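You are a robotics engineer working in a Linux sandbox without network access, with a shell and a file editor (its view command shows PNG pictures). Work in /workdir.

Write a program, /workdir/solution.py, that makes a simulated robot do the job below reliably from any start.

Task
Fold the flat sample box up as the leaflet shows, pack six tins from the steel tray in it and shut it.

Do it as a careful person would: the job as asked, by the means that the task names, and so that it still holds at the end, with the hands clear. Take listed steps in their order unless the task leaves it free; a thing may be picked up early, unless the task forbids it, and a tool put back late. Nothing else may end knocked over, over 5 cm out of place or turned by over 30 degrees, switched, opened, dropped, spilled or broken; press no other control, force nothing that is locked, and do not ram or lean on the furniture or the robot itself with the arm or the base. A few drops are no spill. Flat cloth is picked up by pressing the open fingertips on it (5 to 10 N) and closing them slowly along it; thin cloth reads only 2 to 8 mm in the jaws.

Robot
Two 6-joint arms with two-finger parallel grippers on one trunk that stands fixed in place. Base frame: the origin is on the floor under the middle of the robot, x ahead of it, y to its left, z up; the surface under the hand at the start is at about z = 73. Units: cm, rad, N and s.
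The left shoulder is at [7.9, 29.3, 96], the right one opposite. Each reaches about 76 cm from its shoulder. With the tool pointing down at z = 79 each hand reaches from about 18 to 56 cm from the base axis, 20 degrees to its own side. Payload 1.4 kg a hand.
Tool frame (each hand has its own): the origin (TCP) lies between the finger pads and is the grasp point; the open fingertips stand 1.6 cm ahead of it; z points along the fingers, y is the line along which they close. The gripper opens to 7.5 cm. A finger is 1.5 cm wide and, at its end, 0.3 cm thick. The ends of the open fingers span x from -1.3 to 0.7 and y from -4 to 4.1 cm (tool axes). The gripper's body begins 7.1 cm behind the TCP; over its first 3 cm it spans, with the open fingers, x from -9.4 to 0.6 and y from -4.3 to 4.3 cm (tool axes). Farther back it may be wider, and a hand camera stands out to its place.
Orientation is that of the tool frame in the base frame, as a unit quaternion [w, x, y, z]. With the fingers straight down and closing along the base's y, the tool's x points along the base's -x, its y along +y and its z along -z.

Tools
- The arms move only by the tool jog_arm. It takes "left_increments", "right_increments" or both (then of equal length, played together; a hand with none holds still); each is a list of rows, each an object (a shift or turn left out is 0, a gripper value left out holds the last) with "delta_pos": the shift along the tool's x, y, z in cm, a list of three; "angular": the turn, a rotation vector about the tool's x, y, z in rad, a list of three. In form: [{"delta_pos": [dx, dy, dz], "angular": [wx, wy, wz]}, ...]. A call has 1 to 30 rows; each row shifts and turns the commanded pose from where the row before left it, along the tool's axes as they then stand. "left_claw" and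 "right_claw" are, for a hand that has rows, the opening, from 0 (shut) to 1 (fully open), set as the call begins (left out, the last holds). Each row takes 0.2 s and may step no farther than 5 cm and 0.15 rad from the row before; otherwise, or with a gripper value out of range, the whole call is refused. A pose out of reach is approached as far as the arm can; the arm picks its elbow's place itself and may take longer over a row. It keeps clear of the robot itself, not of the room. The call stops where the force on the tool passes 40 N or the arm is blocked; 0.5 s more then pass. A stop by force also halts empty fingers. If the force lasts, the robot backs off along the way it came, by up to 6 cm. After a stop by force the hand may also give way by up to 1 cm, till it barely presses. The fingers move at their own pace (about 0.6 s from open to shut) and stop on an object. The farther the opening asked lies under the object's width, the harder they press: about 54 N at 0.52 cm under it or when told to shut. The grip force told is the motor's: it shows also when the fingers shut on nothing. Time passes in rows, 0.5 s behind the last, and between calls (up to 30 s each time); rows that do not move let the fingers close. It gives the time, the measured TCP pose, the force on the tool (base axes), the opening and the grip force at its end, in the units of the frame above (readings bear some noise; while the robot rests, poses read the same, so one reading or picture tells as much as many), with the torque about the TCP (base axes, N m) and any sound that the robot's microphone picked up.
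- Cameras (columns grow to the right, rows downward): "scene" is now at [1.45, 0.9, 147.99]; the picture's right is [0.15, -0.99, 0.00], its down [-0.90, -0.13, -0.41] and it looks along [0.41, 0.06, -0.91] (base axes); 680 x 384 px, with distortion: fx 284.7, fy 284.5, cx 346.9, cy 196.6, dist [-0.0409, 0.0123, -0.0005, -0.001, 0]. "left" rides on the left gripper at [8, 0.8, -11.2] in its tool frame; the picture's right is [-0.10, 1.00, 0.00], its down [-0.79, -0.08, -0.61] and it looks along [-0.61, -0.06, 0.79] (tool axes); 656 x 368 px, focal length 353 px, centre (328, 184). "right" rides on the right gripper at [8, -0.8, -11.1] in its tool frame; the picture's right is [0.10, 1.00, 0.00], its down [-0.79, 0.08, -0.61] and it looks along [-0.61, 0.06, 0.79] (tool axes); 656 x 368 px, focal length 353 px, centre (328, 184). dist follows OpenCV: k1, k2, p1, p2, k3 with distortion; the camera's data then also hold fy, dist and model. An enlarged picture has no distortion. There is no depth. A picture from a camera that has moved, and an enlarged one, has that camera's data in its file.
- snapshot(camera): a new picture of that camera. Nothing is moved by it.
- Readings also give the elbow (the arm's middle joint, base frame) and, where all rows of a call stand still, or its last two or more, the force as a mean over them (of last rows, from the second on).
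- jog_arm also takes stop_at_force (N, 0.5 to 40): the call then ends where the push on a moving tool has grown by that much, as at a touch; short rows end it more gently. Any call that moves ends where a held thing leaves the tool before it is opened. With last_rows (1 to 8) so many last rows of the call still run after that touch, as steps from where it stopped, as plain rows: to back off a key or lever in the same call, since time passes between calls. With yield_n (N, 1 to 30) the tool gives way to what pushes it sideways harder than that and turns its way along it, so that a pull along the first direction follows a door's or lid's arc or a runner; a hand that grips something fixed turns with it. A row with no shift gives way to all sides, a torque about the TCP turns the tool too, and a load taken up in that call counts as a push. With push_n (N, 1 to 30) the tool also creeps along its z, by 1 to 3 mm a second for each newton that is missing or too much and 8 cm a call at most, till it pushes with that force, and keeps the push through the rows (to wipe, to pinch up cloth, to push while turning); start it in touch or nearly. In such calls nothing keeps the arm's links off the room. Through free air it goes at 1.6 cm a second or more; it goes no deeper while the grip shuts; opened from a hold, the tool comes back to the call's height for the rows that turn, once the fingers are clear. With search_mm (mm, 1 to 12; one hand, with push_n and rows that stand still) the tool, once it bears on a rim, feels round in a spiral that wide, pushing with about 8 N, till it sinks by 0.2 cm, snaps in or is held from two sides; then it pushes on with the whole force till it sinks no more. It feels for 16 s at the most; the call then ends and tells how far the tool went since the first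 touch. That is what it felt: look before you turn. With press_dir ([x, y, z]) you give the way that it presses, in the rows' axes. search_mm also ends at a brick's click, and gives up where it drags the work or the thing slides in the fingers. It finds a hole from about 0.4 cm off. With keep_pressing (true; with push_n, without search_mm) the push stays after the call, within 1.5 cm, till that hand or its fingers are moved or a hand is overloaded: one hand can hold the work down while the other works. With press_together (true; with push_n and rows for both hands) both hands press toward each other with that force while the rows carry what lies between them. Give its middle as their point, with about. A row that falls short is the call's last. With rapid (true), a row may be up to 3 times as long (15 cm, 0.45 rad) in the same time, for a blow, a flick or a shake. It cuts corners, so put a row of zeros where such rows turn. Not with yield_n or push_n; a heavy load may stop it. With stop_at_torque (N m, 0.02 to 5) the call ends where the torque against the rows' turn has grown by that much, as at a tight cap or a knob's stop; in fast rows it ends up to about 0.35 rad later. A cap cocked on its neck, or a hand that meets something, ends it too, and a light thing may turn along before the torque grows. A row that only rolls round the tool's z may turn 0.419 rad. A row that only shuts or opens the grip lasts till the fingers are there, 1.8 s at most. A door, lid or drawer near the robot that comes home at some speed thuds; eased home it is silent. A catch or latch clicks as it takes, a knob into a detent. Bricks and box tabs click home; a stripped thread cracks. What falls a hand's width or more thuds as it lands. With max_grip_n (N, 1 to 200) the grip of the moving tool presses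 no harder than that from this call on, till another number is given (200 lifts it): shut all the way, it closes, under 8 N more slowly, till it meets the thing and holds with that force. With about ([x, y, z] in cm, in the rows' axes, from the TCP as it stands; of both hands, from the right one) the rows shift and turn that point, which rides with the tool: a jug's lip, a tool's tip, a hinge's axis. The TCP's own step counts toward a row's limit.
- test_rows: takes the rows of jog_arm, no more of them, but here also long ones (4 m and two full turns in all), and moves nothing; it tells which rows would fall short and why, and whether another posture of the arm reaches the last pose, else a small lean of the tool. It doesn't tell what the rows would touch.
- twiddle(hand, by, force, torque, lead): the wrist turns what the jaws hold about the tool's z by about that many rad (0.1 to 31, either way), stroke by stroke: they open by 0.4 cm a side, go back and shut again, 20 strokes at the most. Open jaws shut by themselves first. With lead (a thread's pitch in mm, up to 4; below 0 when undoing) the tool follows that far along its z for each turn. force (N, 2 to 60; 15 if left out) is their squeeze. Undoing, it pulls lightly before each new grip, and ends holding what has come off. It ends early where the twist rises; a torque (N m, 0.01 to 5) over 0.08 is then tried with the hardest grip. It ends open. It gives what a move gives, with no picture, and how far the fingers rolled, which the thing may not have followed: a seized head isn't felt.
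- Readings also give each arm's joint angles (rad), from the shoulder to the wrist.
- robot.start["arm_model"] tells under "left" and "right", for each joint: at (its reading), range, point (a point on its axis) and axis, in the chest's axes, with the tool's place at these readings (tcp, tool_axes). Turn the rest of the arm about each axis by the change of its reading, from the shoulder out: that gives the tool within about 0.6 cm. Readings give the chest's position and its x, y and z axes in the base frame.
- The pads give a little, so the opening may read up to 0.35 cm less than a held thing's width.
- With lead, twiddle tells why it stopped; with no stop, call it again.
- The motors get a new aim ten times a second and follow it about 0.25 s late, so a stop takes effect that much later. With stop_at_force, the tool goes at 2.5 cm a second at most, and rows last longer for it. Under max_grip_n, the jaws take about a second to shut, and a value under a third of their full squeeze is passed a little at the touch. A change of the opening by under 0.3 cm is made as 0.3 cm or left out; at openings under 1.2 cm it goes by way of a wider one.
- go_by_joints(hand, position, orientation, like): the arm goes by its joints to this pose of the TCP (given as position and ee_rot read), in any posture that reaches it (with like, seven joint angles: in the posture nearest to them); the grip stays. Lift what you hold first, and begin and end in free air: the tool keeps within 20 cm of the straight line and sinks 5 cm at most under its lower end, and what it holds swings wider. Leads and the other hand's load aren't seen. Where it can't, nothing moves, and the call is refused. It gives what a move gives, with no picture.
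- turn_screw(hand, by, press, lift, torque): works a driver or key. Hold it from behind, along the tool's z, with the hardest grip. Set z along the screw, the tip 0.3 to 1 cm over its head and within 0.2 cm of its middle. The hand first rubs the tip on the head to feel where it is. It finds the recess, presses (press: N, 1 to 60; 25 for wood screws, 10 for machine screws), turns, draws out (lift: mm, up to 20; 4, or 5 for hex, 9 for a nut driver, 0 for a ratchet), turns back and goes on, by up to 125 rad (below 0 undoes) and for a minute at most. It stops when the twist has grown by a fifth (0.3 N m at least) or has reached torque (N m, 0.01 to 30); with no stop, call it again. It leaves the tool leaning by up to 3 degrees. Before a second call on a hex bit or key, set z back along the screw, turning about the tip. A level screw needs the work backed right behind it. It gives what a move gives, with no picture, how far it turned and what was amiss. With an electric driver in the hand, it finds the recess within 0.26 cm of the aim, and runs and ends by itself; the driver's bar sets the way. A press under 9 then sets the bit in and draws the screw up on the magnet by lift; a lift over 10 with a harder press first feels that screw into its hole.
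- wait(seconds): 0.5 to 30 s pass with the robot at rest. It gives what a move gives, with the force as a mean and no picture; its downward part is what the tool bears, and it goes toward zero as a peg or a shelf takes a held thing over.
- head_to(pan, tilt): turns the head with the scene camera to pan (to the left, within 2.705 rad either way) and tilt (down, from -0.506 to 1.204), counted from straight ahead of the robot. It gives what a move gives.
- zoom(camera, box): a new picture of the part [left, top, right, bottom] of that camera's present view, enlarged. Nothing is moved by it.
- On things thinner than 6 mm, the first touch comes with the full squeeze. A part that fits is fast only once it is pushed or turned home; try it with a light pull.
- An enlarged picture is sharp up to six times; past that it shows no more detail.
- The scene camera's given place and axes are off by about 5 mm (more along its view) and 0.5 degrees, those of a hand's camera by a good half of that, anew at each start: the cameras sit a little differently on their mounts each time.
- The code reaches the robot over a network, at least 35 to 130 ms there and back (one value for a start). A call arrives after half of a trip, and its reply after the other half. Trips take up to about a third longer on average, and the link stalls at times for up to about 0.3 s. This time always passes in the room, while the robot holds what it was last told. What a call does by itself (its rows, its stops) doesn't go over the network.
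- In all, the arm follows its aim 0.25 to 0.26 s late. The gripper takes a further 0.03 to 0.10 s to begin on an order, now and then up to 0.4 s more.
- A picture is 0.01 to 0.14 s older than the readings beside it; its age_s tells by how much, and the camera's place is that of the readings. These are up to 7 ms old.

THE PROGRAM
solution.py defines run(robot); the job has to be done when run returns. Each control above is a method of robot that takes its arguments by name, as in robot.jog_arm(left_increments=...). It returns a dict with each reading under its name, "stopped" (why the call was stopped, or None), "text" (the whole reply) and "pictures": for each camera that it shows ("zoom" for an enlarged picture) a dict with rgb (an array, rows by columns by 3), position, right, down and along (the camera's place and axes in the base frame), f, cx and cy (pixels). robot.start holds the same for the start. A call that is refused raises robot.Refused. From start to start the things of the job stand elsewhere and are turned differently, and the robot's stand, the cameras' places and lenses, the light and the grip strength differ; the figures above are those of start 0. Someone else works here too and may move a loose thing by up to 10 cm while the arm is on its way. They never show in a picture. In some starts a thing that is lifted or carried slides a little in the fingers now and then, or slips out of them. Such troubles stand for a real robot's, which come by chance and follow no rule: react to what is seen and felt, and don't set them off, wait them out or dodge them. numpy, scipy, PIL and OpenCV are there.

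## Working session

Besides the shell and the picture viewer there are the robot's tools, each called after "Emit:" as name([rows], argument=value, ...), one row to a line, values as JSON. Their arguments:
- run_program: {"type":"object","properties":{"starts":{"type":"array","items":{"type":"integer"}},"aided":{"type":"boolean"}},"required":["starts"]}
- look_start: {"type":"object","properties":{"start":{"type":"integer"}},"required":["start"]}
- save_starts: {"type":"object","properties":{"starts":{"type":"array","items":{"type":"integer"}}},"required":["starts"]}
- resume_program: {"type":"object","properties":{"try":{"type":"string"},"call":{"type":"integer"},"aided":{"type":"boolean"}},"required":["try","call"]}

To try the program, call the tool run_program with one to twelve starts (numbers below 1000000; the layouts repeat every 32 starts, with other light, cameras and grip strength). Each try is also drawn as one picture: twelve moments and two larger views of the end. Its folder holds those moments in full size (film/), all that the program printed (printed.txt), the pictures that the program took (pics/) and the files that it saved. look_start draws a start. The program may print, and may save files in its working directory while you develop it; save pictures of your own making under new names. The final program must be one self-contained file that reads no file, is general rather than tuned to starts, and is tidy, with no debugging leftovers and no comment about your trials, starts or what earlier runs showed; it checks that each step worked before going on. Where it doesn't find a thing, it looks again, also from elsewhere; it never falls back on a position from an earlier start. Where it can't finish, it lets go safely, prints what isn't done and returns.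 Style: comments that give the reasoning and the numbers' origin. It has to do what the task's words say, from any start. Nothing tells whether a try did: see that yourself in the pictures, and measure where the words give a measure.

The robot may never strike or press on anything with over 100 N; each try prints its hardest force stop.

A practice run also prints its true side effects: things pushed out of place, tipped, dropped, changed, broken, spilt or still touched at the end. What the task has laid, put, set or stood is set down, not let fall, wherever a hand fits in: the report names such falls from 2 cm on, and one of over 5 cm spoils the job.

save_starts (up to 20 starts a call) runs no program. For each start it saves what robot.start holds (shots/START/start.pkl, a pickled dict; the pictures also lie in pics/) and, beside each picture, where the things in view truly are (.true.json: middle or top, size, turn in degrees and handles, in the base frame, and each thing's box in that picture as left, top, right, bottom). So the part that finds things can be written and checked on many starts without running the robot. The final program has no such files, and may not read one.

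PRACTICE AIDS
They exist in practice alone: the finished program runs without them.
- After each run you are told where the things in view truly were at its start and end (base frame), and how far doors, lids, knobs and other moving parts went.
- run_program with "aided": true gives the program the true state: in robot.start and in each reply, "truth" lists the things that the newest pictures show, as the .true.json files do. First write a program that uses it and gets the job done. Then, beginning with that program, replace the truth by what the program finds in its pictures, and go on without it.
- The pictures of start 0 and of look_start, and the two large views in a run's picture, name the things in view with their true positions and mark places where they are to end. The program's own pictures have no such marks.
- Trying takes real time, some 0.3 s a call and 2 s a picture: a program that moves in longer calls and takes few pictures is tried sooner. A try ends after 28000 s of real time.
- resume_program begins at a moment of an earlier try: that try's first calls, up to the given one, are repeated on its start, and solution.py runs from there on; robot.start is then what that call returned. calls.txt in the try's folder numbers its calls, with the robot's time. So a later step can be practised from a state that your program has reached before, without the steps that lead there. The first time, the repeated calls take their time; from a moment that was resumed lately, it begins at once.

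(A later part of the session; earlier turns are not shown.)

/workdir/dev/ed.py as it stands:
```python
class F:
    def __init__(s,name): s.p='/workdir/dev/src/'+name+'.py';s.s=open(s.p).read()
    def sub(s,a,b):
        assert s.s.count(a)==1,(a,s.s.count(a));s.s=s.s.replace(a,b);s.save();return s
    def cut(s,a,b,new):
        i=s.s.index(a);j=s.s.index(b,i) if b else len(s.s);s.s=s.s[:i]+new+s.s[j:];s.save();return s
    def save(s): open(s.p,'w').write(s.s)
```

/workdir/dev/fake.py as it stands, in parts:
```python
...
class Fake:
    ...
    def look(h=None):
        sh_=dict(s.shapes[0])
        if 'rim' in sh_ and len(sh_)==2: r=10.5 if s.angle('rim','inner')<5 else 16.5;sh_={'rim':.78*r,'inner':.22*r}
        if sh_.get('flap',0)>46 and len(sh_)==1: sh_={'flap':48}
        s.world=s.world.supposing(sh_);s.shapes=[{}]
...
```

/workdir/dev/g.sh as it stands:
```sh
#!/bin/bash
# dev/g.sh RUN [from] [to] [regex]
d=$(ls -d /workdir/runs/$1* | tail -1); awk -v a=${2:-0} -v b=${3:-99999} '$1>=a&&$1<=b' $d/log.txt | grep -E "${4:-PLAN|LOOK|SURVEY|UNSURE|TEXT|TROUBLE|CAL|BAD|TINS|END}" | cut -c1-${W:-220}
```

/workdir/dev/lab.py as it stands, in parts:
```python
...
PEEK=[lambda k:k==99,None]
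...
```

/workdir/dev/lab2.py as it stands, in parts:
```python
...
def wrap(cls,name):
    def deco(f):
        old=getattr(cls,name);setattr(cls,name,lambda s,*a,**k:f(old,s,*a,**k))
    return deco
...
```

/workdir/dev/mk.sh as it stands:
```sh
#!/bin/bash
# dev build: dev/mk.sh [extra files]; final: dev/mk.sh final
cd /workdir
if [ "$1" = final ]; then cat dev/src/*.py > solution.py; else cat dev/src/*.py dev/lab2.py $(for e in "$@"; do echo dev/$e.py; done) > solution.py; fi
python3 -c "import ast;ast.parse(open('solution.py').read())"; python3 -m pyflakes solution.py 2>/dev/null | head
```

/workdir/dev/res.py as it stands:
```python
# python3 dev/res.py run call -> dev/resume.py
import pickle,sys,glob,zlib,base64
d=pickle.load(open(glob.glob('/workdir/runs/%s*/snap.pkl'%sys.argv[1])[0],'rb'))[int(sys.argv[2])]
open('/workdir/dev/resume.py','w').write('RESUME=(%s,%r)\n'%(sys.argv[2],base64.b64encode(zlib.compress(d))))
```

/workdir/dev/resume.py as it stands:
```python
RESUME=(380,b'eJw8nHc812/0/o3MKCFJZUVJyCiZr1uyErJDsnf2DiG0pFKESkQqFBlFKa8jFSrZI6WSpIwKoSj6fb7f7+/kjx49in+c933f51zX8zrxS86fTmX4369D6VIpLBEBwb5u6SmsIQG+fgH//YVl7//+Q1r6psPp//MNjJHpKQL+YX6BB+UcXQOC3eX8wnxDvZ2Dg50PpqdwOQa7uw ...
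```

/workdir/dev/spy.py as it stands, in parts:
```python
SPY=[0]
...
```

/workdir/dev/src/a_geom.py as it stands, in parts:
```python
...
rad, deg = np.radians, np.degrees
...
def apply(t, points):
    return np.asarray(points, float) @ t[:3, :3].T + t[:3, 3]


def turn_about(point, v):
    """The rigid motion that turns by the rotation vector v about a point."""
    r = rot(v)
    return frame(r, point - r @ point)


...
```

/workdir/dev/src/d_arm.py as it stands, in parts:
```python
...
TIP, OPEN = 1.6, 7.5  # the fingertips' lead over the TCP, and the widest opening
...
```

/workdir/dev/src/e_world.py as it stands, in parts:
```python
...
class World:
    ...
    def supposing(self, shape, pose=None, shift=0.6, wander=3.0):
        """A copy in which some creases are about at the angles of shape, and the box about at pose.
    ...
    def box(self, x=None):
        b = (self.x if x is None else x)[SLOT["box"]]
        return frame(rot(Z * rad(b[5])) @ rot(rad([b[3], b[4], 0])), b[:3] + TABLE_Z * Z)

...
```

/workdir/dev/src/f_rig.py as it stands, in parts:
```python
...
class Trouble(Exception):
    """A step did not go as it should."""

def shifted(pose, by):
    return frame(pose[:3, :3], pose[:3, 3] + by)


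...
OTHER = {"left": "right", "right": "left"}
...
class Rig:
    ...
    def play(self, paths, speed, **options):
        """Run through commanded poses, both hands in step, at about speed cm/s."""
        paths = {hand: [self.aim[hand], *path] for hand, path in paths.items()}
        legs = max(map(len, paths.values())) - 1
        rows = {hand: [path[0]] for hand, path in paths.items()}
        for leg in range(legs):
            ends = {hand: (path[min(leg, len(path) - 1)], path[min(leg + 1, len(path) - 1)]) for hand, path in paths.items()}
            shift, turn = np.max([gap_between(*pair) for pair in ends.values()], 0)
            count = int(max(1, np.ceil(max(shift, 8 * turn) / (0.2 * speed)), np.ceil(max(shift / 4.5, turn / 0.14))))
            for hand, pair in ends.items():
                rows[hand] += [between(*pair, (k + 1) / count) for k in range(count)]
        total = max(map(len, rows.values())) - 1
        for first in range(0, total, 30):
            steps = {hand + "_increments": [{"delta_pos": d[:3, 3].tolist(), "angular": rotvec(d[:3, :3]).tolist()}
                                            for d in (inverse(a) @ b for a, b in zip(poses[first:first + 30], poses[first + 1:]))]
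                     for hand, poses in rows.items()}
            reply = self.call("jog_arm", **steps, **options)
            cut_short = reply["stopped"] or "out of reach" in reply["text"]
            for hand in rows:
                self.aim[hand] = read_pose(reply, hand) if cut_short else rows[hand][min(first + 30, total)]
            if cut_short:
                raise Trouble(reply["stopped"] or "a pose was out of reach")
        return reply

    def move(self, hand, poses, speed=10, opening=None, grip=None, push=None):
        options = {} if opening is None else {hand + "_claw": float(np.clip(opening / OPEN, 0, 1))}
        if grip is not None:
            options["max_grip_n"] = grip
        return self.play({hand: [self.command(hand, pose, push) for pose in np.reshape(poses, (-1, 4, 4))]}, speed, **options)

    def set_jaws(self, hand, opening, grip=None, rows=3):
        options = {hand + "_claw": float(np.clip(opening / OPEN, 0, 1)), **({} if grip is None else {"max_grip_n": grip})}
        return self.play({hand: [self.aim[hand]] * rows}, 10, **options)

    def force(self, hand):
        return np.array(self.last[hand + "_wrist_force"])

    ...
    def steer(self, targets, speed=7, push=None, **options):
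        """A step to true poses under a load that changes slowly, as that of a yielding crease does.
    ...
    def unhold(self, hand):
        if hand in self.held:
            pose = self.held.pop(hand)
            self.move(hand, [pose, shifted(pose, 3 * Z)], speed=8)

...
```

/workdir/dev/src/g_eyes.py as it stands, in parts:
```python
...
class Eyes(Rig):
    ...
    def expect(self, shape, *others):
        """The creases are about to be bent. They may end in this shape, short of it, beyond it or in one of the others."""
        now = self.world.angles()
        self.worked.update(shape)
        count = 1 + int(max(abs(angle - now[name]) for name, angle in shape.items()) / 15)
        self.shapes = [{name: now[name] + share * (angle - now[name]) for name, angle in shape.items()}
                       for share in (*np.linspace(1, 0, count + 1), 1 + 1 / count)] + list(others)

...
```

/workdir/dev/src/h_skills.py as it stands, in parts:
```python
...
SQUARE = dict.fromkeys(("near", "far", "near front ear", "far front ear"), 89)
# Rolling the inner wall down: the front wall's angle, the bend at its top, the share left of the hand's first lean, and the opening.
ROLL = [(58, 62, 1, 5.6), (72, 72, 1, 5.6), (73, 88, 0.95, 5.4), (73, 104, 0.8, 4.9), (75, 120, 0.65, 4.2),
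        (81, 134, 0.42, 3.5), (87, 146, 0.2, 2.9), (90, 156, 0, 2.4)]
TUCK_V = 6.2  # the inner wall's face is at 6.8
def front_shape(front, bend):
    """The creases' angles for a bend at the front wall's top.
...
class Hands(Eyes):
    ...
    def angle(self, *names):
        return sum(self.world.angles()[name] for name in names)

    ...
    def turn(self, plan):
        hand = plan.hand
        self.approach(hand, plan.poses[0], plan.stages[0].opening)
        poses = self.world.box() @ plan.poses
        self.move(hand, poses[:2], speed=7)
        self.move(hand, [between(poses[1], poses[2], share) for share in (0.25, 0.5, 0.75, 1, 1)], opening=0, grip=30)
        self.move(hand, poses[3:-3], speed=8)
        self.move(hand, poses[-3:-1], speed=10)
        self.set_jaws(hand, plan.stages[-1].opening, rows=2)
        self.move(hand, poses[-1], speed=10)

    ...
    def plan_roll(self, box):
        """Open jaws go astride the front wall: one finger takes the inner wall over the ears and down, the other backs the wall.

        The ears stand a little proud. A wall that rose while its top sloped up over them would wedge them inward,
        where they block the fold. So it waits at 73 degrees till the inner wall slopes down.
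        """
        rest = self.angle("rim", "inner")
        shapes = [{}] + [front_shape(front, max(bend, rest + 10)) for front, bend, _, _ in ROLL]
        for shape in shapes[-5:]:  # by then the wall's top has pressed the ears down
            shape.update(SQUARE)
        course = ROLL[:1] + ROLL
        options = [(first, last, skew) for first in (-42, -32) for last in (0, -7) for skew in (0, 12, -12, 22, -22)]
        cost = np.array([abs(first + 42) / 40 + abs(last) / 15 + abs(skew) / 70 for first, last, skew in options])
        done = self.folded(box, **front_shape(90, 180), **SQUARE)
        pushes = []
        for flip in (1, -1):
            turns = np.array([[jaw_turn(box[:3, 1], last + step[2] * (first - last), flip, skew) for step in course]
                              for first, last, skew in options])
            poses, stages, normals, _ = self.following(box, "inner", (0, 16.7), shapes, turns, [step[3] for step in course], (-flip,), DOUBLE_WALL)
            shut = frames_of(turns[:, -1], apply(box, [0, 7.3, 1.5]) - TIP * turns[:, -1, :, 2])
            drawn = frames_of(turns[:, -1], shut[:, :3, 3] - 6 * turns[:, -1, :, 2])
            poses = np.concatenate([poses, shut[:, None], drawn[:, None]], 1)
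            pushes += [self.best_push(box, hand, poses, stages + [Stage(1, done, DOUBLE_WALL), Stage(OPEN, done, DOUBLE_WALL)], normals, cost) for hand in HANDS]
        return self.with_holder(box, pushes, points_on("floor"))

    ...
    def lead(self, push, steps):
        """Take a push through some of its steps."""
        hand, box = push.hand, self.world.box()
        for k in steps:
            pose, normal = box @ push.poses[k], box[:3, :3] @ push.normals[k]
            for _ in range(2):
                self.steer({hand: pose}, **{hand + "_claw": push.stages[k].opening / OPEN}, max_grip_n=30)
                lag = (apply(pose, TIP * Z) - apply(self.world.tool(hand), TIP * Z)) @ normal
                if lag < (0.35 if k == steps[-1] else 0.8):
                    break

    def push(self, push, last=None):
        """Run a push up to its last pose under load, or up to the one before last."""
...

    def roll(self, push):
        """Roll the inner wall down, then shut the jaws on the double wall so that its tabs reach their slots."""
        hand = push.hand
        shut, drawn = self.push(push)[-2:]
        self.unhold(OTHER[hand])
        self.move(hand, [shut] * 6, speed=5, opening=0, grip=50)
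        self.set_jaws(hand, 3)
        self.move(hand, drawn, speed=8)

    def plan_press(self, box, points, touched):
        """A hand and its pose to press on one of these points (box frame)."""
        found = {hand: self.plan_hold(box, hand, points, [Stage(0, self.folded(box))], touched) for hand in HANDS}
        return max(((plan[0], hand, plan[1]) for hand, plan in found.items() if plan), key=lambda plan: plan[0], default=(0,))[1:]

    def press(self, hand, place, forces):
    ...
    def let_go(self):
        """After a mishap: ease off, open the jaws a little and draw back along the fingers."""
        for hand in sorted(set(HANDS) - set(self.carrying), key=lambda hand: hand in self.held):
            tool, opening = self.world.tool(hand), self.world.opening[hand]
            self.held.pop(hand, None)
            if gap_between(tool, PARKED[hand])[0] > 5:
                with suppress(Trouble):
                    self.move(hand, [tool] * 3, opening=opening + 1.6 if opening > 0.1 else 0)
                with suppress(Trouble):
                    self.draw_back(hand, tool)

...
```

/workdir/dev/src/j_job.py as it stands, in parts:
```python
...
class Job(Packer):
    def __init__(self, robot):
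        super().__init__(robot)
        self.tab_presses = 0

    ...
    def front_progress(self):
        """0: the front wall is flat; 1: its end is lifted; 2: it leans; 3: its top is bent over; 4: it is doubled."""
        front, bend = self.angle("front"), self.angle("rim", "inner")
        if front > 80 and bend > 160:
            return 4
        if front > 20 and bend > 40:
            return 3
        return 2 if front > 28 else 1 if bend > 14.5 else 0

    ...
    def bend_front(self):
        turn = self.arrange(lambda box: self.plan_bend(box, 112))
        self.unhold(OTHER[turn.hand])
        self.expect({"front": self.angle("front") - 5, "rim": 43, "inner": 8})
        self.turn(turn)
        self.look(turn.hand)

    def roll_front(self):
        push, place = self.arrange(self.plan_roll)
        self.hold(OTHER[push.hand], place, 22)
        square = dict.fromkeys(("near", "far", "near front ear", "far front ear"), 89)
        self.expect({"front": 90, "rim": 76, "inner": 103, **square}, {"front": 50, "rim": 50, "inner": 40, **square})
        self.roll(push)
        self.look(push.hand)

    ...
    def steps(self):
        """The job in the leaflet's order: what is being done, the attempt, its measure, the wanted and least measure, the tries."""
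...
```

```bash
cd /workdir; cat > dev/p.sh <<'EOF'
#!/bin/bash
# compact peek log
W=400 /workdir/dev/g.sh $1 ${2:-0} ${3:-9999} . | sed -E 's/ (far|near)B=[-0-9\/]*//g; s/ M [-0-9.,]*//; s/PEEK [^ ]*/=>/' | awk '/=>/{$1="";printf "%s",$0;next}{printf "\n%s",substr($0,1,150)}';echo
EOF
chmod +x dev/p.sh; dev/p.sh 060
```

```text
380 STEP doubling the front wall t=632 real=0
380 PLAN left m-0.2 z 0.2,-0.7,-0.7 | at -2,-5,2 z 0.2,0.1,-1.0
381 r tip -1.7,-4.6,3.6 z 0.24,0.08,-0.97 e 0.2,0.0,0.1 F 5,-0,-2 w 0.0 2
382 check r 89/91 w8/443 s82 box 38.0,-23.3,10.3 39.0,-22.9,10.0 front=36/33 rim=30 inner=20 far=79/80 farF=76/77 near=83/79 nearF=83/82
383 r tip -1.6,-4.7,1.3 z 0.24,0.08,-0.97 e 0.2,-0.0,0.3 F -1,0,3 w 0.0 2
384 r tip -1.7,-4.7,0.7 z 0.24,0.08,-0.97 e 0.2,-0.0,0.3 F -0,1,3 w 0.0 2
385 r tip -1.7,-4.6,0.6 z 0.24,0.08,-0.97 e 0.2,0.0,0.4 F -2,1,7 w 0.0 2
386 r tip -2.0,-4.7,0.4 z 0.24,0.08,-0.97 e 1.8,0.2,1.0 F 1,-0,22 w 0.0 2
387 l tip -0.7,18.3,9.8 z 0.21,-0.65,-0.73 e -0.0,0.1,0.0 F 1,-0,2 w 5.66 0
388 check l 63/67 w9/140 s55 box 37.7,-23.4,9.4 39.0,-22.9,10.0 front=35 rim=30/47 inner=20/4 far=79/80 farF=76 near=83/79 nearF=83/82
389 l tip -0.2,16.1,5.0 z 0.20,-0.65,-0.73 e -0.2,0.2,-0.2 F -3,4,3 w 5.66 0
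389 GOAL 2 -0.0,10.9,6.2
390 l tip -0.0,11.1,6.2 z 0.20,-0.65,-0.73 e -0.1,0.2,-0.1 F -3,5,2 w 5.64 0 => front=55 rim=55 inner=4 near=79 nearF=82
391 GOAL 3 -0.0,8.5,5.7
392 l tip -0.0,8.4,5.8 z 0.20,-0.66,-0.72 e -0.2,0.1,-0.0 F -3,7,4 w 5.64 0 => front=69 rim=64 inner=5 farF=84 near=78 nearF=84
393 GOAL 4 -0.0,7.7,5.0
394 l tip -0.0,7.4,5.4 z 0.21,-0.64,-0.74 e -0.2,-0.1,0.3 F -3,7,4 w 5.34 0 => front=73 rim=71 inner=7 farF=87 near=78 nearF=87
395 GOAL 5 -0.0,7.3,4.4
396 l tip 0.1,6.6,5.0 z 0.21,-0.58,-0.79 e -0.1,-0.7,0.9 F -4,6,7 w 4.97 0 => front=80 rim=72 inner=8 far=80 farF=98 near=80 nearF=98
398 l tip 0.1,6.7,4.8 z 0.21,-0.58,-0.79 e 0.1,-1.2,1.2 F 1,-2,5 w 4.97 2 => front=78 rim=76 inner=9 far=82 farF=96 near=81 nearF=97
399 GOAL 6 -0.0,6.9,3.7
400 l tip 0.0,6.7,3.9 z 0.21,-0.49,-0.84 e 0.2,-1.6,1.2 F -2,4,5 w 4.25 1 => front=79 rim=93 inner=11 far=90 farF=92 near=90 nearF=98
401 GOAL 7 -0.0,6.6,3.0
402 l tip 0.0,6.6,3.6 z 0.20,-0.37,-0.91 e 0.2,-1.8,1.6 F 1,0,13 w 3.55 12 => front=85 rim=47 inner=82 far=89 farF=89 near=92 nearF=97
404 TEXT ['stopped in row 1 (left hand): the held thing left the tool; the commanded pose is now the measured one']
404 l tip 0.1,6.4,3.5 z 0.21,-0.38,-0.90 e 0.0,0.0,0.0 F -0,0,1 w 3.48 2 => front=82 rim=67 inner=60 far=89 farF=89 near=89 nearF=89
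405 TR stopped in row 1 (left hand): the held thing left the tool; the commanded pose is now the measured one
405 GOAL 8 -0.0,6.5,2.4
406 TEXT ['stopped in row 2 (left hand): the held thing left the tool; the commanded pose is now the measured one']
406 l tip -0.0,6.3,2.8 z 0.21,-0.25,-0.95 e 0.0,0.0,0.0 F -0,1,2 w 2.79 1 => front=87 rim=77 inner=67 farF=89 near=89 nearF=89
407 TR stopped in row 2 (left hand): the held thing left the tool; the commanded pose is now the measured one
407 GOAL 9 -0.0,6.7,2.1
408 l tip 0.0,6.4,2.6 z 0.21,-0.14,-0.97 e 0.1,-0.2,0.4 F -3,7,4 w 2.31 2 => front=88 rim=83 inner=70 farF=90 near=89 nearF=90
410 l tip 0.2,6.5,1.6 z 0.22,-0.14,-0.97 e 0.3,-1.0,0.4 F 2,-5,3 w 2.31 1 => front=89 rim=90 inner=70 farF=90 near=89 nearF=90
412 l tip 0.2,7.0,1.6 z 0.22,-0.13,-0.97 e 0.2,-0.4,0.1 F -3,5,-0 w 1.3 58 => front=89 rim=72 inner=101 farF=90 near=89 nearF=90
414 l tip 0.2,7.5,1.6 z 0.22,-0.25,-0.94 e 0.1,0.2,0.1 F 5,-11,6 w 1.4 58 => front=89 rim=65 inner=108 farF=90 near=89 nearF=90
416 l tip 0.1,7.5,1.6 z 0.21,-0.11,-0.97 e 0.0,0.2,0.1 F -1,3,2 w 1.07 58 => front=90 rim=70 inner=107 farF=90 near=89 nearF=90
418 l tip -0.0,7.5,1.6 z 0.21,-0.11,-0.97 e 0.0,0.2,0.1 F -4,6,2 w 1.09 14 => front=90 rim=70 inner=108 farF=90 near=89 nearF=90
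420 l tip 0.1,7.3,1.7 z 0.22,-0.33,-0.92 e 0.1,0.1,0.1 F 4,-7,3 w 1.89 13 => front=89 rim=62 inner=104 farF=90 near=89 nearF=90
422 l tip 0.1,7.5,1.6 z 0.22,-0.33,-0.92 e 0.1,0.2,0.1 F 1,-3,5 w 1.77 57 => front=89 rim=65 inner=103 farF=90 near=89 nearF=90
424 l tip -0.0,7.4,1.7 z 0.21,-0.12,-0.97 e -0.1,0.1,0.2 F 0,1,4 w 1.18 55 => front=89 rim=71 inner=104 farF=90 near=89 nearF=90
426 l tip 0.0,7.4,1.5 z 0.21,-0.12,-0.97 e -0.0,0.0,0.0 F 0,-1,2 w 7.5 0 => front=89 rim=70 inner=104 farF=90 near=89 nearF=90
428 l tip -1.3,8.0,7.1 z 0.21,-0.12,-0.97 e 0.0,0.0,-0.3 F 5,-9,-1 w 7.5 0 => front=89 rim=70 inner=104 farF=90 near=89 nearF=90
429 END real=85
```

```bash
cd /workdir; cat > dev/t.py <<'EOF'
from ed import *
r=F('f_rig')
r.sub('''def shifted(pose, by):''','''class Slip(Trouble):
    """What was between the jaws has left them."""


def shifted(pose, by):''')
r.sub('''                raise Trouble(reply["stopped"] or "a pose was out of reach")''','''                why = reply["stopped"] or "a pose was out of reach"
                raise Slip(why) if "left the tool" in why else Trouble(why)''')
h=F('h_skills')
h.sub('''ROLL = [(58, 62, 1, 5.6), (72, 72, 1, 5.6), (73, 88, 0.95, 5.4), (73, 104, 0.8, 4.9), (75, 120, 0.65, 4.2),
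        (81, 134, 0.42, 3.5), (87, 146, 0.2, 2.9), (90, 156, 0, 2.4)]''','''ROLL = [(58, 62, 1, 5.6), (70, 74, 1, 5.6), (70, 90, 0.95, 5.4), (70, 106, 0.8, 5.0), (73, 121, 0.65, 4.4),
        (80, 134, 0.42, 3.7), (87, 146, 0.2, 3.0), (90, 156, 0, 2.4)]''')
h.sub('waits at 73 degrees','waits at 70 degrees')
h.sub('''                self.steer({hand: pose}, **{hand + "_claw": push.stages[k].opening / OPEN}, max_grip_n=30)
''','''                with suppress(Slip):  # a fold that gives way between open jaws counts as one
                    self.steer({hand: pose}, **{hand + "_claw": push.stages[k].opening / OPEN}, max_grip_n=30)
                if self.force(hand)[2] > 27:
                    raise Trouble("the card has jammed")
''')
h.sub('if lag < (0.35 if k == steps[-1] else 0.8):','if lag < (0.35 if k == steps[-1] else 0.6):')
h.cut('    def roll(self, push):','    def plan_press','''    def roll(self, push):
        """Roll the inner wall down, then shut the jaws on the double wall so that its tabs reach their slots."""
        hand = push.hand
        shut, drawn = self.push(push)[-2:]
        with suppress(Slip):
            self.steer({hand: shut})
        self.move(hand, [shut] * 5, speed=5, opening=0, grip=200)
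        if self.world.opening[hand] > 1.15:  # the tabs drag on the floor; leaning the hand lifts the inner wall by its pad
            self.move(hand, [turn_about(apply(shut, TIP * Z), rad(-9) * self.world.box()[:3, 0]) @ shut, shut], speed=4)
        self.unhold(OTHER[hand])  # the box now turns square to the pads
        self.set_jaws(hand, OPEN)  # wide, or a wall that springs open would cling between the fingers
        self.move(hand, drawn, speed=8)

''')
h.sub('''opening=0, grip=30)
        self.move(hand, poses[3:-3], speed=8)''','''opening=0, grip=30)
        if self.world.opening[hand] < 0.1:
            raise Trouble("the jaws have missed the card")
        self.move(hand, poses[3:-3], speed=8)''')
h.sub('''        """After a mishap: ease off, open the jaws a little and draw back along the fingers."""''','''        """After a mishap: ease off, open the jaws and draw back along the fingers. Among the tins they open only a little."""''')
h.sub('opening=opening + 1.6 if opening > 0.1 else 0)','opening=0 if opening < 0.05 else opening + 1.6 if self.room.packed else OPEN)')
j=F('j_job')
j.sub('self.tab_presses = 0','self.top_bent, self.tab_presses = False, 0')
j.sub('if front > 20 and bend > 40:','if front > 20 and self.top_bent:')
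j.sub('''        self.expect({"front": self.angle("front") - 5, "rim": 43, "inner": 8})
        self.turn(turn)
        self.look(turn.hand)''','''        bent = front_shape(self.angle("front") - 3, 47)
        self.expect(bent)
        self.turn(turn)
        # From above, a bend looks much like a steeper wall. That the grip held to the end tells more.
        self.shapes, self.top_bent = [bent], True
        self.look(turn.hand)''')
j.sub('''        square = dict.fromkeys(("near", "far", "near front ear", "far front ear"), 89)
        self.expect({"front": 90, "rim": 76, "inner": 103, **square}, {"front": 50, "rim": 50, "inner": 40, **square})''','''        self.expect({"front": 90, "rim": 74, "inner": 105, **SQUARE}, front_shape(50, 95), front_shape(50, 70))''')
EOF
cd dev; python3 t.py; cd ..
cat > dev/x1.py <<'EOF'
@wrap(Hands,'roll')
def _(old,s,push):
    SPY[0]=push.hand
    try: old(s,push)
    finally: SPY[0]=0
@wrap(Job,'double_front')
def _(old,s):
    if NC[0]==RESUME[0]: s.world=s.world.supposing(front_shape(39,47));s.top_bent=True
    old(s)
STOP='folding the far wing'
EOF
python3 dev/res.py 058_start11 321; dev/mk.sh resume spy x1
```

```text
(no output)
```

Emit:
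resume_program(try="058_start11", call=321, aided=true)

```text
start 11: the program ran to its end; ended at 1080 s after 543 calls; force stops 0; side effects: none; picture: runs/061_start11/film.png
truly, at the start (base frame, cm): flat sample box middle [33.4, -8.3, 73.1], turned -167.0 degrees; tin middle [25.6, 28.1, 74.5], turned 103.0 degrees; flat sample box inside top [33.5, -8.5, 73.3], turned -167.0 degrees; tin middle [29.3, 34.7, 74.5], turned 126.0 degrees; tin middle [35.9, 31.0, 74.5], turned 80.0 degrees; tin middle [42.6, 27.3, 74.5], turned 34.0 degrees; tin middle [38.9, 20.7, 74.5], turned 11.0 degrees; tin middle [32.3, 24.4, 74.5], turned 57.0 degrees; flat sample box front wall middle [31.1, 1.6, 73.1], turned to -0.0 degrees (shut 90.0, open 0.0); flat sample box wall top middle [30.5, 4.3, 73.1], turned to -0.0 degrees (shut 90.0, open 0.0); flat sample box inner wall middle [29.8, 6.9, 73.1], turned to 0.0 degrees (shut 90.0, open 0.0); flat sample box right front ear middle [19.3, -1.1, 73.1], turned to -0.0 degrees (shut 90.0, open 0.0); flat sample box right side middle [21.7, -11.1, 73.1], turned to 0.0 degrees (shut 90.0, open 0.0); flat sample box left front ear middle [42.9, 4.5, 73.1], turned to -0.0 degrees (shut 90.0, open 0.0); steel tray middle [34.1, 27.7, 73.6], turned 61.0 degrees; flat sample box left side middle [45.2, -5.5, 73.1], turned to 0.0 degrees (shut 90.0, open 0.0)
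truly, at the end (base frame, cm): flat sample box middle [38.4, -15.8, 73.1], turned -172.0 degrees; tin middle [25.6, 28.1, 74.5], turned 103.0 degrees; flat sample box inside top [38.4, -16.0, 73.3], turned -172.0 degrees; tin middle [29.3, 34.7, 74.5], turned 126.0 degrees; tin middle [35.9, 31.0, 74.5], turned 80.0 degrees; tin middle [42.6, 27.3, 74.5], turned 34.0 degrees; tin middle [38.9, 20.7, 74.5], turned 11.0 degrees; tin middle [32.3, 24.4, 74.5], turned 57.0 degrees; flat sample box right lid wing middle [30.3, -37.2, 73.2], turned to 0.1 degrees (shut 90.0, open 0.0); steel tray middle [34.1, 27.7, 73.6], turned 61.0 degrees; flat sample box lid flap middle [42.5, -44.4, 73.2], turned to 0.0 degrees (shut 90.0, open 0.0); flat sample box lid middle [41.2, -35.3, 73.2], turned to -0.1 degrees (shut 90.0, open 0.0); flat sample box right back ear middle [32.3, -24.6, 75.9], turned to 79.8 degrees (shut 90.0, open 0.0); flat sample box back wall middle [39.8, -25.8, 73.2], turned to 0.1 degrees (shut 90.0, open 0.0); flat sample box left lid wing middle [52.2, -34.1, 73.2], turned to 0.1 degrees (shut 90.0, open 0.0); flat sample box left back ear middle [46.7, -22.5, 75.9], turned to 79.2 degrees (shut 90.0, open 0.0)
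truly, parts that move: flat sample box front wall turns from 90 (shut) to 0 (open) degrees: -0 at the start, -0.6 to 91.3 on the way, 52 at the end; flat sample box wall top turns from 90 (shut) to 0 (open) degrees: -0 at the start, -0.6 to 58.3 on the way, 30.6 at the end; flat sample box inner wall turns from 90 (shut) to 0 (open) degrees: 0 at the start, 0 to 123.6 on the way, 72.5 at the end; flat sample box right front ear turns from 90 (shut) to 0 (open) degrees: -0 at the start, -21.8 to 158.4 on the way, 82.1 at the end; flat sample box right side turns from 90 (shut) to 0 (open) degrees: 0 at the start, 0 to 146.8 on the way, 83.1 at the end; flat sample box left front ear turns from 90 (shut) to 0 (open) degrees: -0 at the start, -17.3 to 157.8 on the way, 82.1 at the end; flat sample box left side turns from 90 (shut) to 0 (open) degrees: 0 at the start, 0 to 144.7 on the way, 83.2 at the end; flat sample box lid flap turns from 90 (shut) to 0 (open) degrees: 0 at the start, 0 to 0 on the way, 0 at the end
While doubling the front wall: the card has jammed.
While doubling the front wall: the card has jammed.
While doubling the front wall: the card has jammed.
While doubling the front wall: the card has jammed.
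While doubling the front wall: the card has jammed.
While doubling the front wall: the card has jammed.
Failed at doubling the front wall. Not done: doubling the front wall; locking the tabs; folding the far wing in; folding the near wing in; folding the flap in; pressing the far back ear home; pressing the near back ear home; packing the tins; shutting the lid.
```

```bash
cd /workdir; dev/p.sh 061 | head -70
```

```text
321 STEP doubling the front wall t=503 real=754
321 PLAN left m0.2 z 0.4,-0.6,-0.7 | at -2,-5,2 z 0.2,0.2,-1.0
322 r tip -1.9,-4.5,3.3 z 0.16,0.20,-0.97 e -0.1,0.1,-0.2 F 3,0,-3 w 0.0 6
323 check r 69/71 w7/453 s63 box 39.4,-19.3,9.0 39.7,-19.0,8.0 front=40/40 rim=28 inner=19 far=81/81 farF=81 near=84/80 nearF=83/82
324 r tip -1.9,-4.5,1.1 z 0.16,0.20,-0.97 e -0.1,0.2,0.2 F -1,-1,2 w 0.0 6
325 r tip -1.9,-4.5,0.4 z 0.16,0.20,-0.97 e -0.1,0.2,0.1 F -3,-1,3 w 0.0 6
326 r tip -1.8,-4.5,0.4 z 0.16,0.20,-0.97 e -0.1,0.2,0.3 F 1,0,3 w 0.0 6
327 r tip -1.9,-4.4,0.3 z 0.16,0.20,-0.97 e -0.1,0.2,0.4 F -3,1,11 w 0.0 6
328 r tip -2.0,-4.7,0.1 z 0.16,0.19,-0.97 e 0.6,1.4,1.1 F -1,1,21 w 0.0 6
329 l tip -1.5,18.0,9.7 z 0.37,-0.62,-0.69 e -0.2,0.1,-0.0 F -1,1,3 w 5.56 0 => front=40 rim=16 inner=30 far=81 near=80
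331 check l 63/71 w10/109 s51 box 39.5,-19.2,9.3 39.7,-19.0,8.0 front=40/40 rim=28/16 inner=19/30 far=81/81 farF=81 near=84/80 nearF=83/82
332 l tip -0.4,15.7,5.2 z 0.37,-0.62,-0.69 e -0.4,-0.0,-0.1 F -1,4,3 w 5.56 0 => front=40 rim=16 inner=30 far=81 farF=81 near=80 nearF=82
334 l tip 0.2,11.1,6.3 z 0.38,-0.62,-0.69 e -0.2,-0.1,-0.0 F -3,7,2 w 5.56 0 => front=66 rim=18 inner=33 farF=84 near=80 nearF=84
336 l tip 0.1,8.6,6.0 z 0.38,-0.62,-0.69 e -0.1,-0.2,0.2 F -1,6,3 w 5.56 0 => front=82 rim=21 inner=37 far=79 farF=88 near=79 nearF=88
338 l tip 0.1,7.8,5.5 z 0.37,-0.61,-0.70 e -0.0,-0.4,0.6 F -2,5,5 w 5.56 1 => front=87 rim=24 inner=42 far=79 farF=89 near=79 nearF=89
340 l tip 0.1,7.1,5.0 z 0.38,-0.54,-0.76 e 0.1,-0.9,1.1 F -3,4,5 w 4.97 1 => front=90 rim=30 inner=53 far=79 farF=94 near=79 nearF=94
342 l tip 0.0,6.7,4.5 z 0.37,-0.45,-0.81 e 0.2,-1.5,1.7 F -4,9,14 w 4.4 0 => front=91 rim=28 inner=67 far=80 farF=95 near=80 nearF=95
344 l tip 0.1,6.7,4.1 z 0.38,-0.45,-0.81 e 0.3,-2.0,2.0 F -3,8,15 w 4.4 1 => front=91 rim=27 inner=75 far=81 farF=94 near=81 nearF=94
346 l tip 0.3,6.6,3.7 z 0.39,-0.29,-0.87 e 0.6,-2.5,2.2 F -2,3,15 w 3.83 6 => front=90 rim=22 inner=93 far=82 farF=92 near=82 nearF=92
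348 l tip -0.0,6.9,3.2 z 0.37,-0.13,-0.92 e 0.6,-2.4,2.4 F -3,3,24 w 3.32 19 => front=91 rim=24 inner=102 far=83 farF=92 near=83 nearF=92
350 l tip 0.1,7.3,2.6 z 0.39,0.03,-0.92 e 0.7,-1.9,2.5 F -2,3,27 w 3.0 27 => front=91 rim=27 inner=107 far=84 farF=92 near=84 nearF=92
352 l tip 0.2,7.5,2.0 z 0.40,0.01,-0.92 e 0.9,-1.8,3.0 F -4,-1,34 w 2.7 22 => front=91 rim=32 inner=110 far=85 farF=91 near=85 nearF=91
354 l tip 0.3,7.8,2.8 z 0.40,0.02,-0.92 e 0.4,0.4,1.4 F -1,1,16 w 0.81 50 => front=91 rim=55 inner=124 far=88 farF=90 near=88 nearF=90
356 r tip -2.2,-4.4,3.3 z 0.16,0.20,-0.97 e -0.3,0.3,0.0 F 1,-1,-3 w 0.0 6
357 l tip 0.0,7.4,1.7 z 0.39,0.00,-0.92 e 0.0,0.0,0.2 F -0,1,1 w 7.51 0 => front=53 rim=27 inner=67 far=83 farF=82 near=83 nearF=82
359 l tip -2.3,7.4,6.7 z 0.38,0.00,-0.93 e -0.1,0.0,-0.4 F 3,-7,-0 w 7.51 0 => front=52 rim=27 inner=67 far=83 farF=82 near=83 nearF=82
362 l tip -0.2,58.0,24.4 z -0.00,0.01,-1.00 e 0.1,-0.0,0.1 F 5,0,2 w 7.51 0
363 r tip -11.9,-24.9,24.2 z 0.00,0.00,-1.00 e -0.1,0.3,-0.2 F -1,1,-3 w 0.0 6
364 UNSURE BAD 32/58 w21/227 s2 r35 box 39.5,-19.2,9.3 39.6,-19.2,8.0 front=40 rim=28 inner=19 far=81 farF=81 near=84/83 nearF=83
365 SURVEY  238/254 w31/782 s209 r208 box 39.5,-19.2,8.4 39.6,-19.2,8.0 front=57 rim=43 inner=29 far=83 farF=81 near=83/83 nearF=83
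366 TINS 6 edge 19.2 tray 34,28,151 stand ['59,-26,93,26'] loose 6 packed []
366 STEP doubling the front wall t=545 real=852
366 PLAN left m0.2 z 0.4,-0.6,-0.7 | at 0,-5,2 z 0.1,0.7,-0.7
367 r tip 0.3,-4.2,4.0 z 0.10,0.66,-0.75 e -0.1,0.1,0.2 F -4,3,2 w 0.0 6
368 check r BAD 50/94 w28/309 s3 box 39.5,-19.2,8.4 39.6,-19.2,8.0 front=57/52 rim=43 inner=29/67 far=83/83 farF=81/82 near=83/83 nearF=83
369 r tip 0.3,-4.3,1.5 z 0.10,0.66,-0.75 e -0.1,0.0,0.2 F 0,1,1 w 0.0 6
370 r tip 0.3,-4.3,0.7 z 0.10,0.66,-0.75 e -0.0,0.1,0.1 F -4,1,2 w 0.0 6
371 r tip 0.4,-4.3,0.6 z 0.10,0.66,-0.75 e -0.0,0.1,0.3 F -3,1,5 w 0.0 5
372 r tip 0.4,-4.2,0.5 z 0.10,0.67,-0.74 e -0.0,0.2,0.6 F -0,-1,9 w 0.0 6
373 r tip 0.3,-4.4,0.1 z 0.09,0.65,-0.76 e -0.2,3.1,2.5 F -1,-0,23 w 0.0 6
374 l tip -1.1,13.6,10.5 z 0.37,-0.62,-0.69 e 0.2,-0.3,0.2 F 1,0,3 w 5.59 0 => front=52 rim=27 inner=67 far=83 near=83
376 check l 31/46 w6/96 s16 box 39.4,-19.0,9.7 39.6,-19.2,8.0 front=56/52 rim=45/27 inner=31/67 far=82/83 farF=81 near=83/83 nearF=83
377 l tip -0.2,11.7,5.8 z 0.37,-0.62,-0.69 e -0.2,-0.0,-0.1 F -1,4,2 w 5.59 0 => front=52 rim=27 inner=67 farF=82 nearF=82
379 l tip 0.0,9.9,5.5 z 0.38,-0.62,-0.68 e -0.1,-0.0,-0.1 F -1,3,1 w 5.59 0 => front=52 rim=27 inner=67 farF=82 nearF=82
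381 l tip 0.1,8.2,5.4 z 0.38,-0.62,-0.68 e -0.0,-0.1,-0.1 F -4,6,4 w 5.59 0 => front=60 rim=28 inner=70 farF=83 nearF=83
383 l tip -0.0,8.1,5.3 z 0.37,-0.60,-0.71 e -0.1,-0.1,0.1 F -1,4,2 w 5.29 0 => front=60 rim=29 inner=72 farF=83 nearF=83
385 l tip -0.1,7.5,4.8 z 0.37,-0.52,-0.77 e -0.1,-0.4,0.4 F -2,4,6 w 5.02 1 => front=67 rim=31 inner=77 farF=90 nearF=90
387 l tip -0.0,6.5,4.4 z 0.37,-0.45,-0.81 e -0.1,-1.2,1.0 F -3,6,7 w 4.56 3 => front=77 rim=31 inner=78 farF=102 nearF=102
389 l tip 0.1,6.6,4.4 z 0.38,-0.45,-0.81 e -0.0,-1.8,1.6 F 0,-1,7 w 4.56 2 => front=78 rim=31 inner=78 farF=103 nearF=103
391 l tip 0.1,6.9,3.2 z 0.37,-0.28,-0.88 e 0.1,-1.9,1.3 F -3,4,6 w 3.7 2 => front=82 rim=34 inner=99 farF=89 nearF=89
393 l tip 0.0,7.3,2.3 z 0.38,-0.11,-0.92 e 0.2,-1.4,0.7 F -2,5,3 w 3.0 1 => front=88 rim=43 inner=113 farF=90 nearF=90
395 l tip -0.2,6.9,2.2 z 0.37,0.01,-0.93 e 0.1,-1.3,0.4 F -2,9,2 w 2.51 0 => front=89 rim=43 inner=114 farF=90 nearF=90
397 l tip -0.0,7.4,1.3 z 0.37,0.01,-0.93 e 0.0,-1.3,0.1 F 1,-10,-0 w 2.54 1 => front=90 rim=46 inner=120 farF=90 nearF=90
399 l tip -0.0,7.3,1.2 z 0.38,0.01,-0.93 e 0.0,-0.0,-0.3 F 2,-6,-2 w 0.84 55 => front=91 rim=56 inner=123 farF=90 nearF=90
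401 r tip 0.5,-4.3,3.7 z 0.11,0.66,-0.74 e 0.1,0.3,0.3 F 3,-2,-4 w 0.0 7
402 l tip -0.1,7.3,1.3 z 0.37,0.00,-0.93 e -0.1,-0.1,-0.2 F 2,-7,-1 w 7.48 0 => front=52 rim=30 inner=71 farF=82 nearF=82
404 l tip -2.4,7.2,6.7 z 0.37,0.00,-0.93 e -0.1,-0.2,-0.4 F 4,-10,-2 w 7.48 0 => front=52 rim=30 inner=71 farF=82 nearF=82
406 LOOK l 31/37 w4/247 s24 r4 box 39.1,-18.8,9.2 39.4,-19.2,9.0 front=54/52 rim=58/30 inner=39/71 far=83 farF=81/82 near=83 nearF=83/82
406 STEP doubling the front wall t=582 real=934
406 PLAN left m0.2 z 0.2,-0.7,-0.7 | at 0,-5,2 z 0.1,0.7,-0.7
407 l tip 0.3,57.4,24.4 z -0.00,0.00,-1.00 e 0.3,-0.2,0.1 F 5,-0,1 w 7.48 0
408 r tip 0.6,-4.1,3.9 z 0.10,0.66,-0.75 e 0.2,0.2,0.1 F 3,-2,-1 w 0.0 7
409 check r 74/88 w7/277 s59 box 39.3,-19.2,8.8 39.4,-19.2,9.0 front=54/52 rim=58 inner=39/71 far=83/83 farF=81/82 near=82/83 nearF=83
410 r tip 0.6,-4.0,1.8 z 0.11,0.66,-0.74 e 0.2,0.4,0.5 F 2,-1,-0 w 0.0 6
411 r tip 0.5,-4.0,1.0 z 0.11,0.66,-0.74 e 0.1,0.3,0.4 F -2,2,2 w 0.0 6
412 r tip 0.5,-4.1,0.7 z 0.11,0.66,-0.74 e 0.1,0.3,0.5 F -1,1,3 w 0.0 6
413 r tip 0.5,-4.0,0.6 z 0.11,0.67,-0.73 e 0.2,0.4,0.7 F 1,-1,8 w 0.0 6
414 r tip 0.5,-4.3,0.3 z 0.11,0.66,-0.75 e -0.0,3.3,2.6 F -1,1,24 w 0.0 6
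415 l tip -0.8,13.2,9.3 z 0.21,-0.65,-0.73 e -0.1,-0.1,-0.0 F -1,0,2 w 5.59 0 => front=52 rim=30 inner=71 far=83 near=83
```

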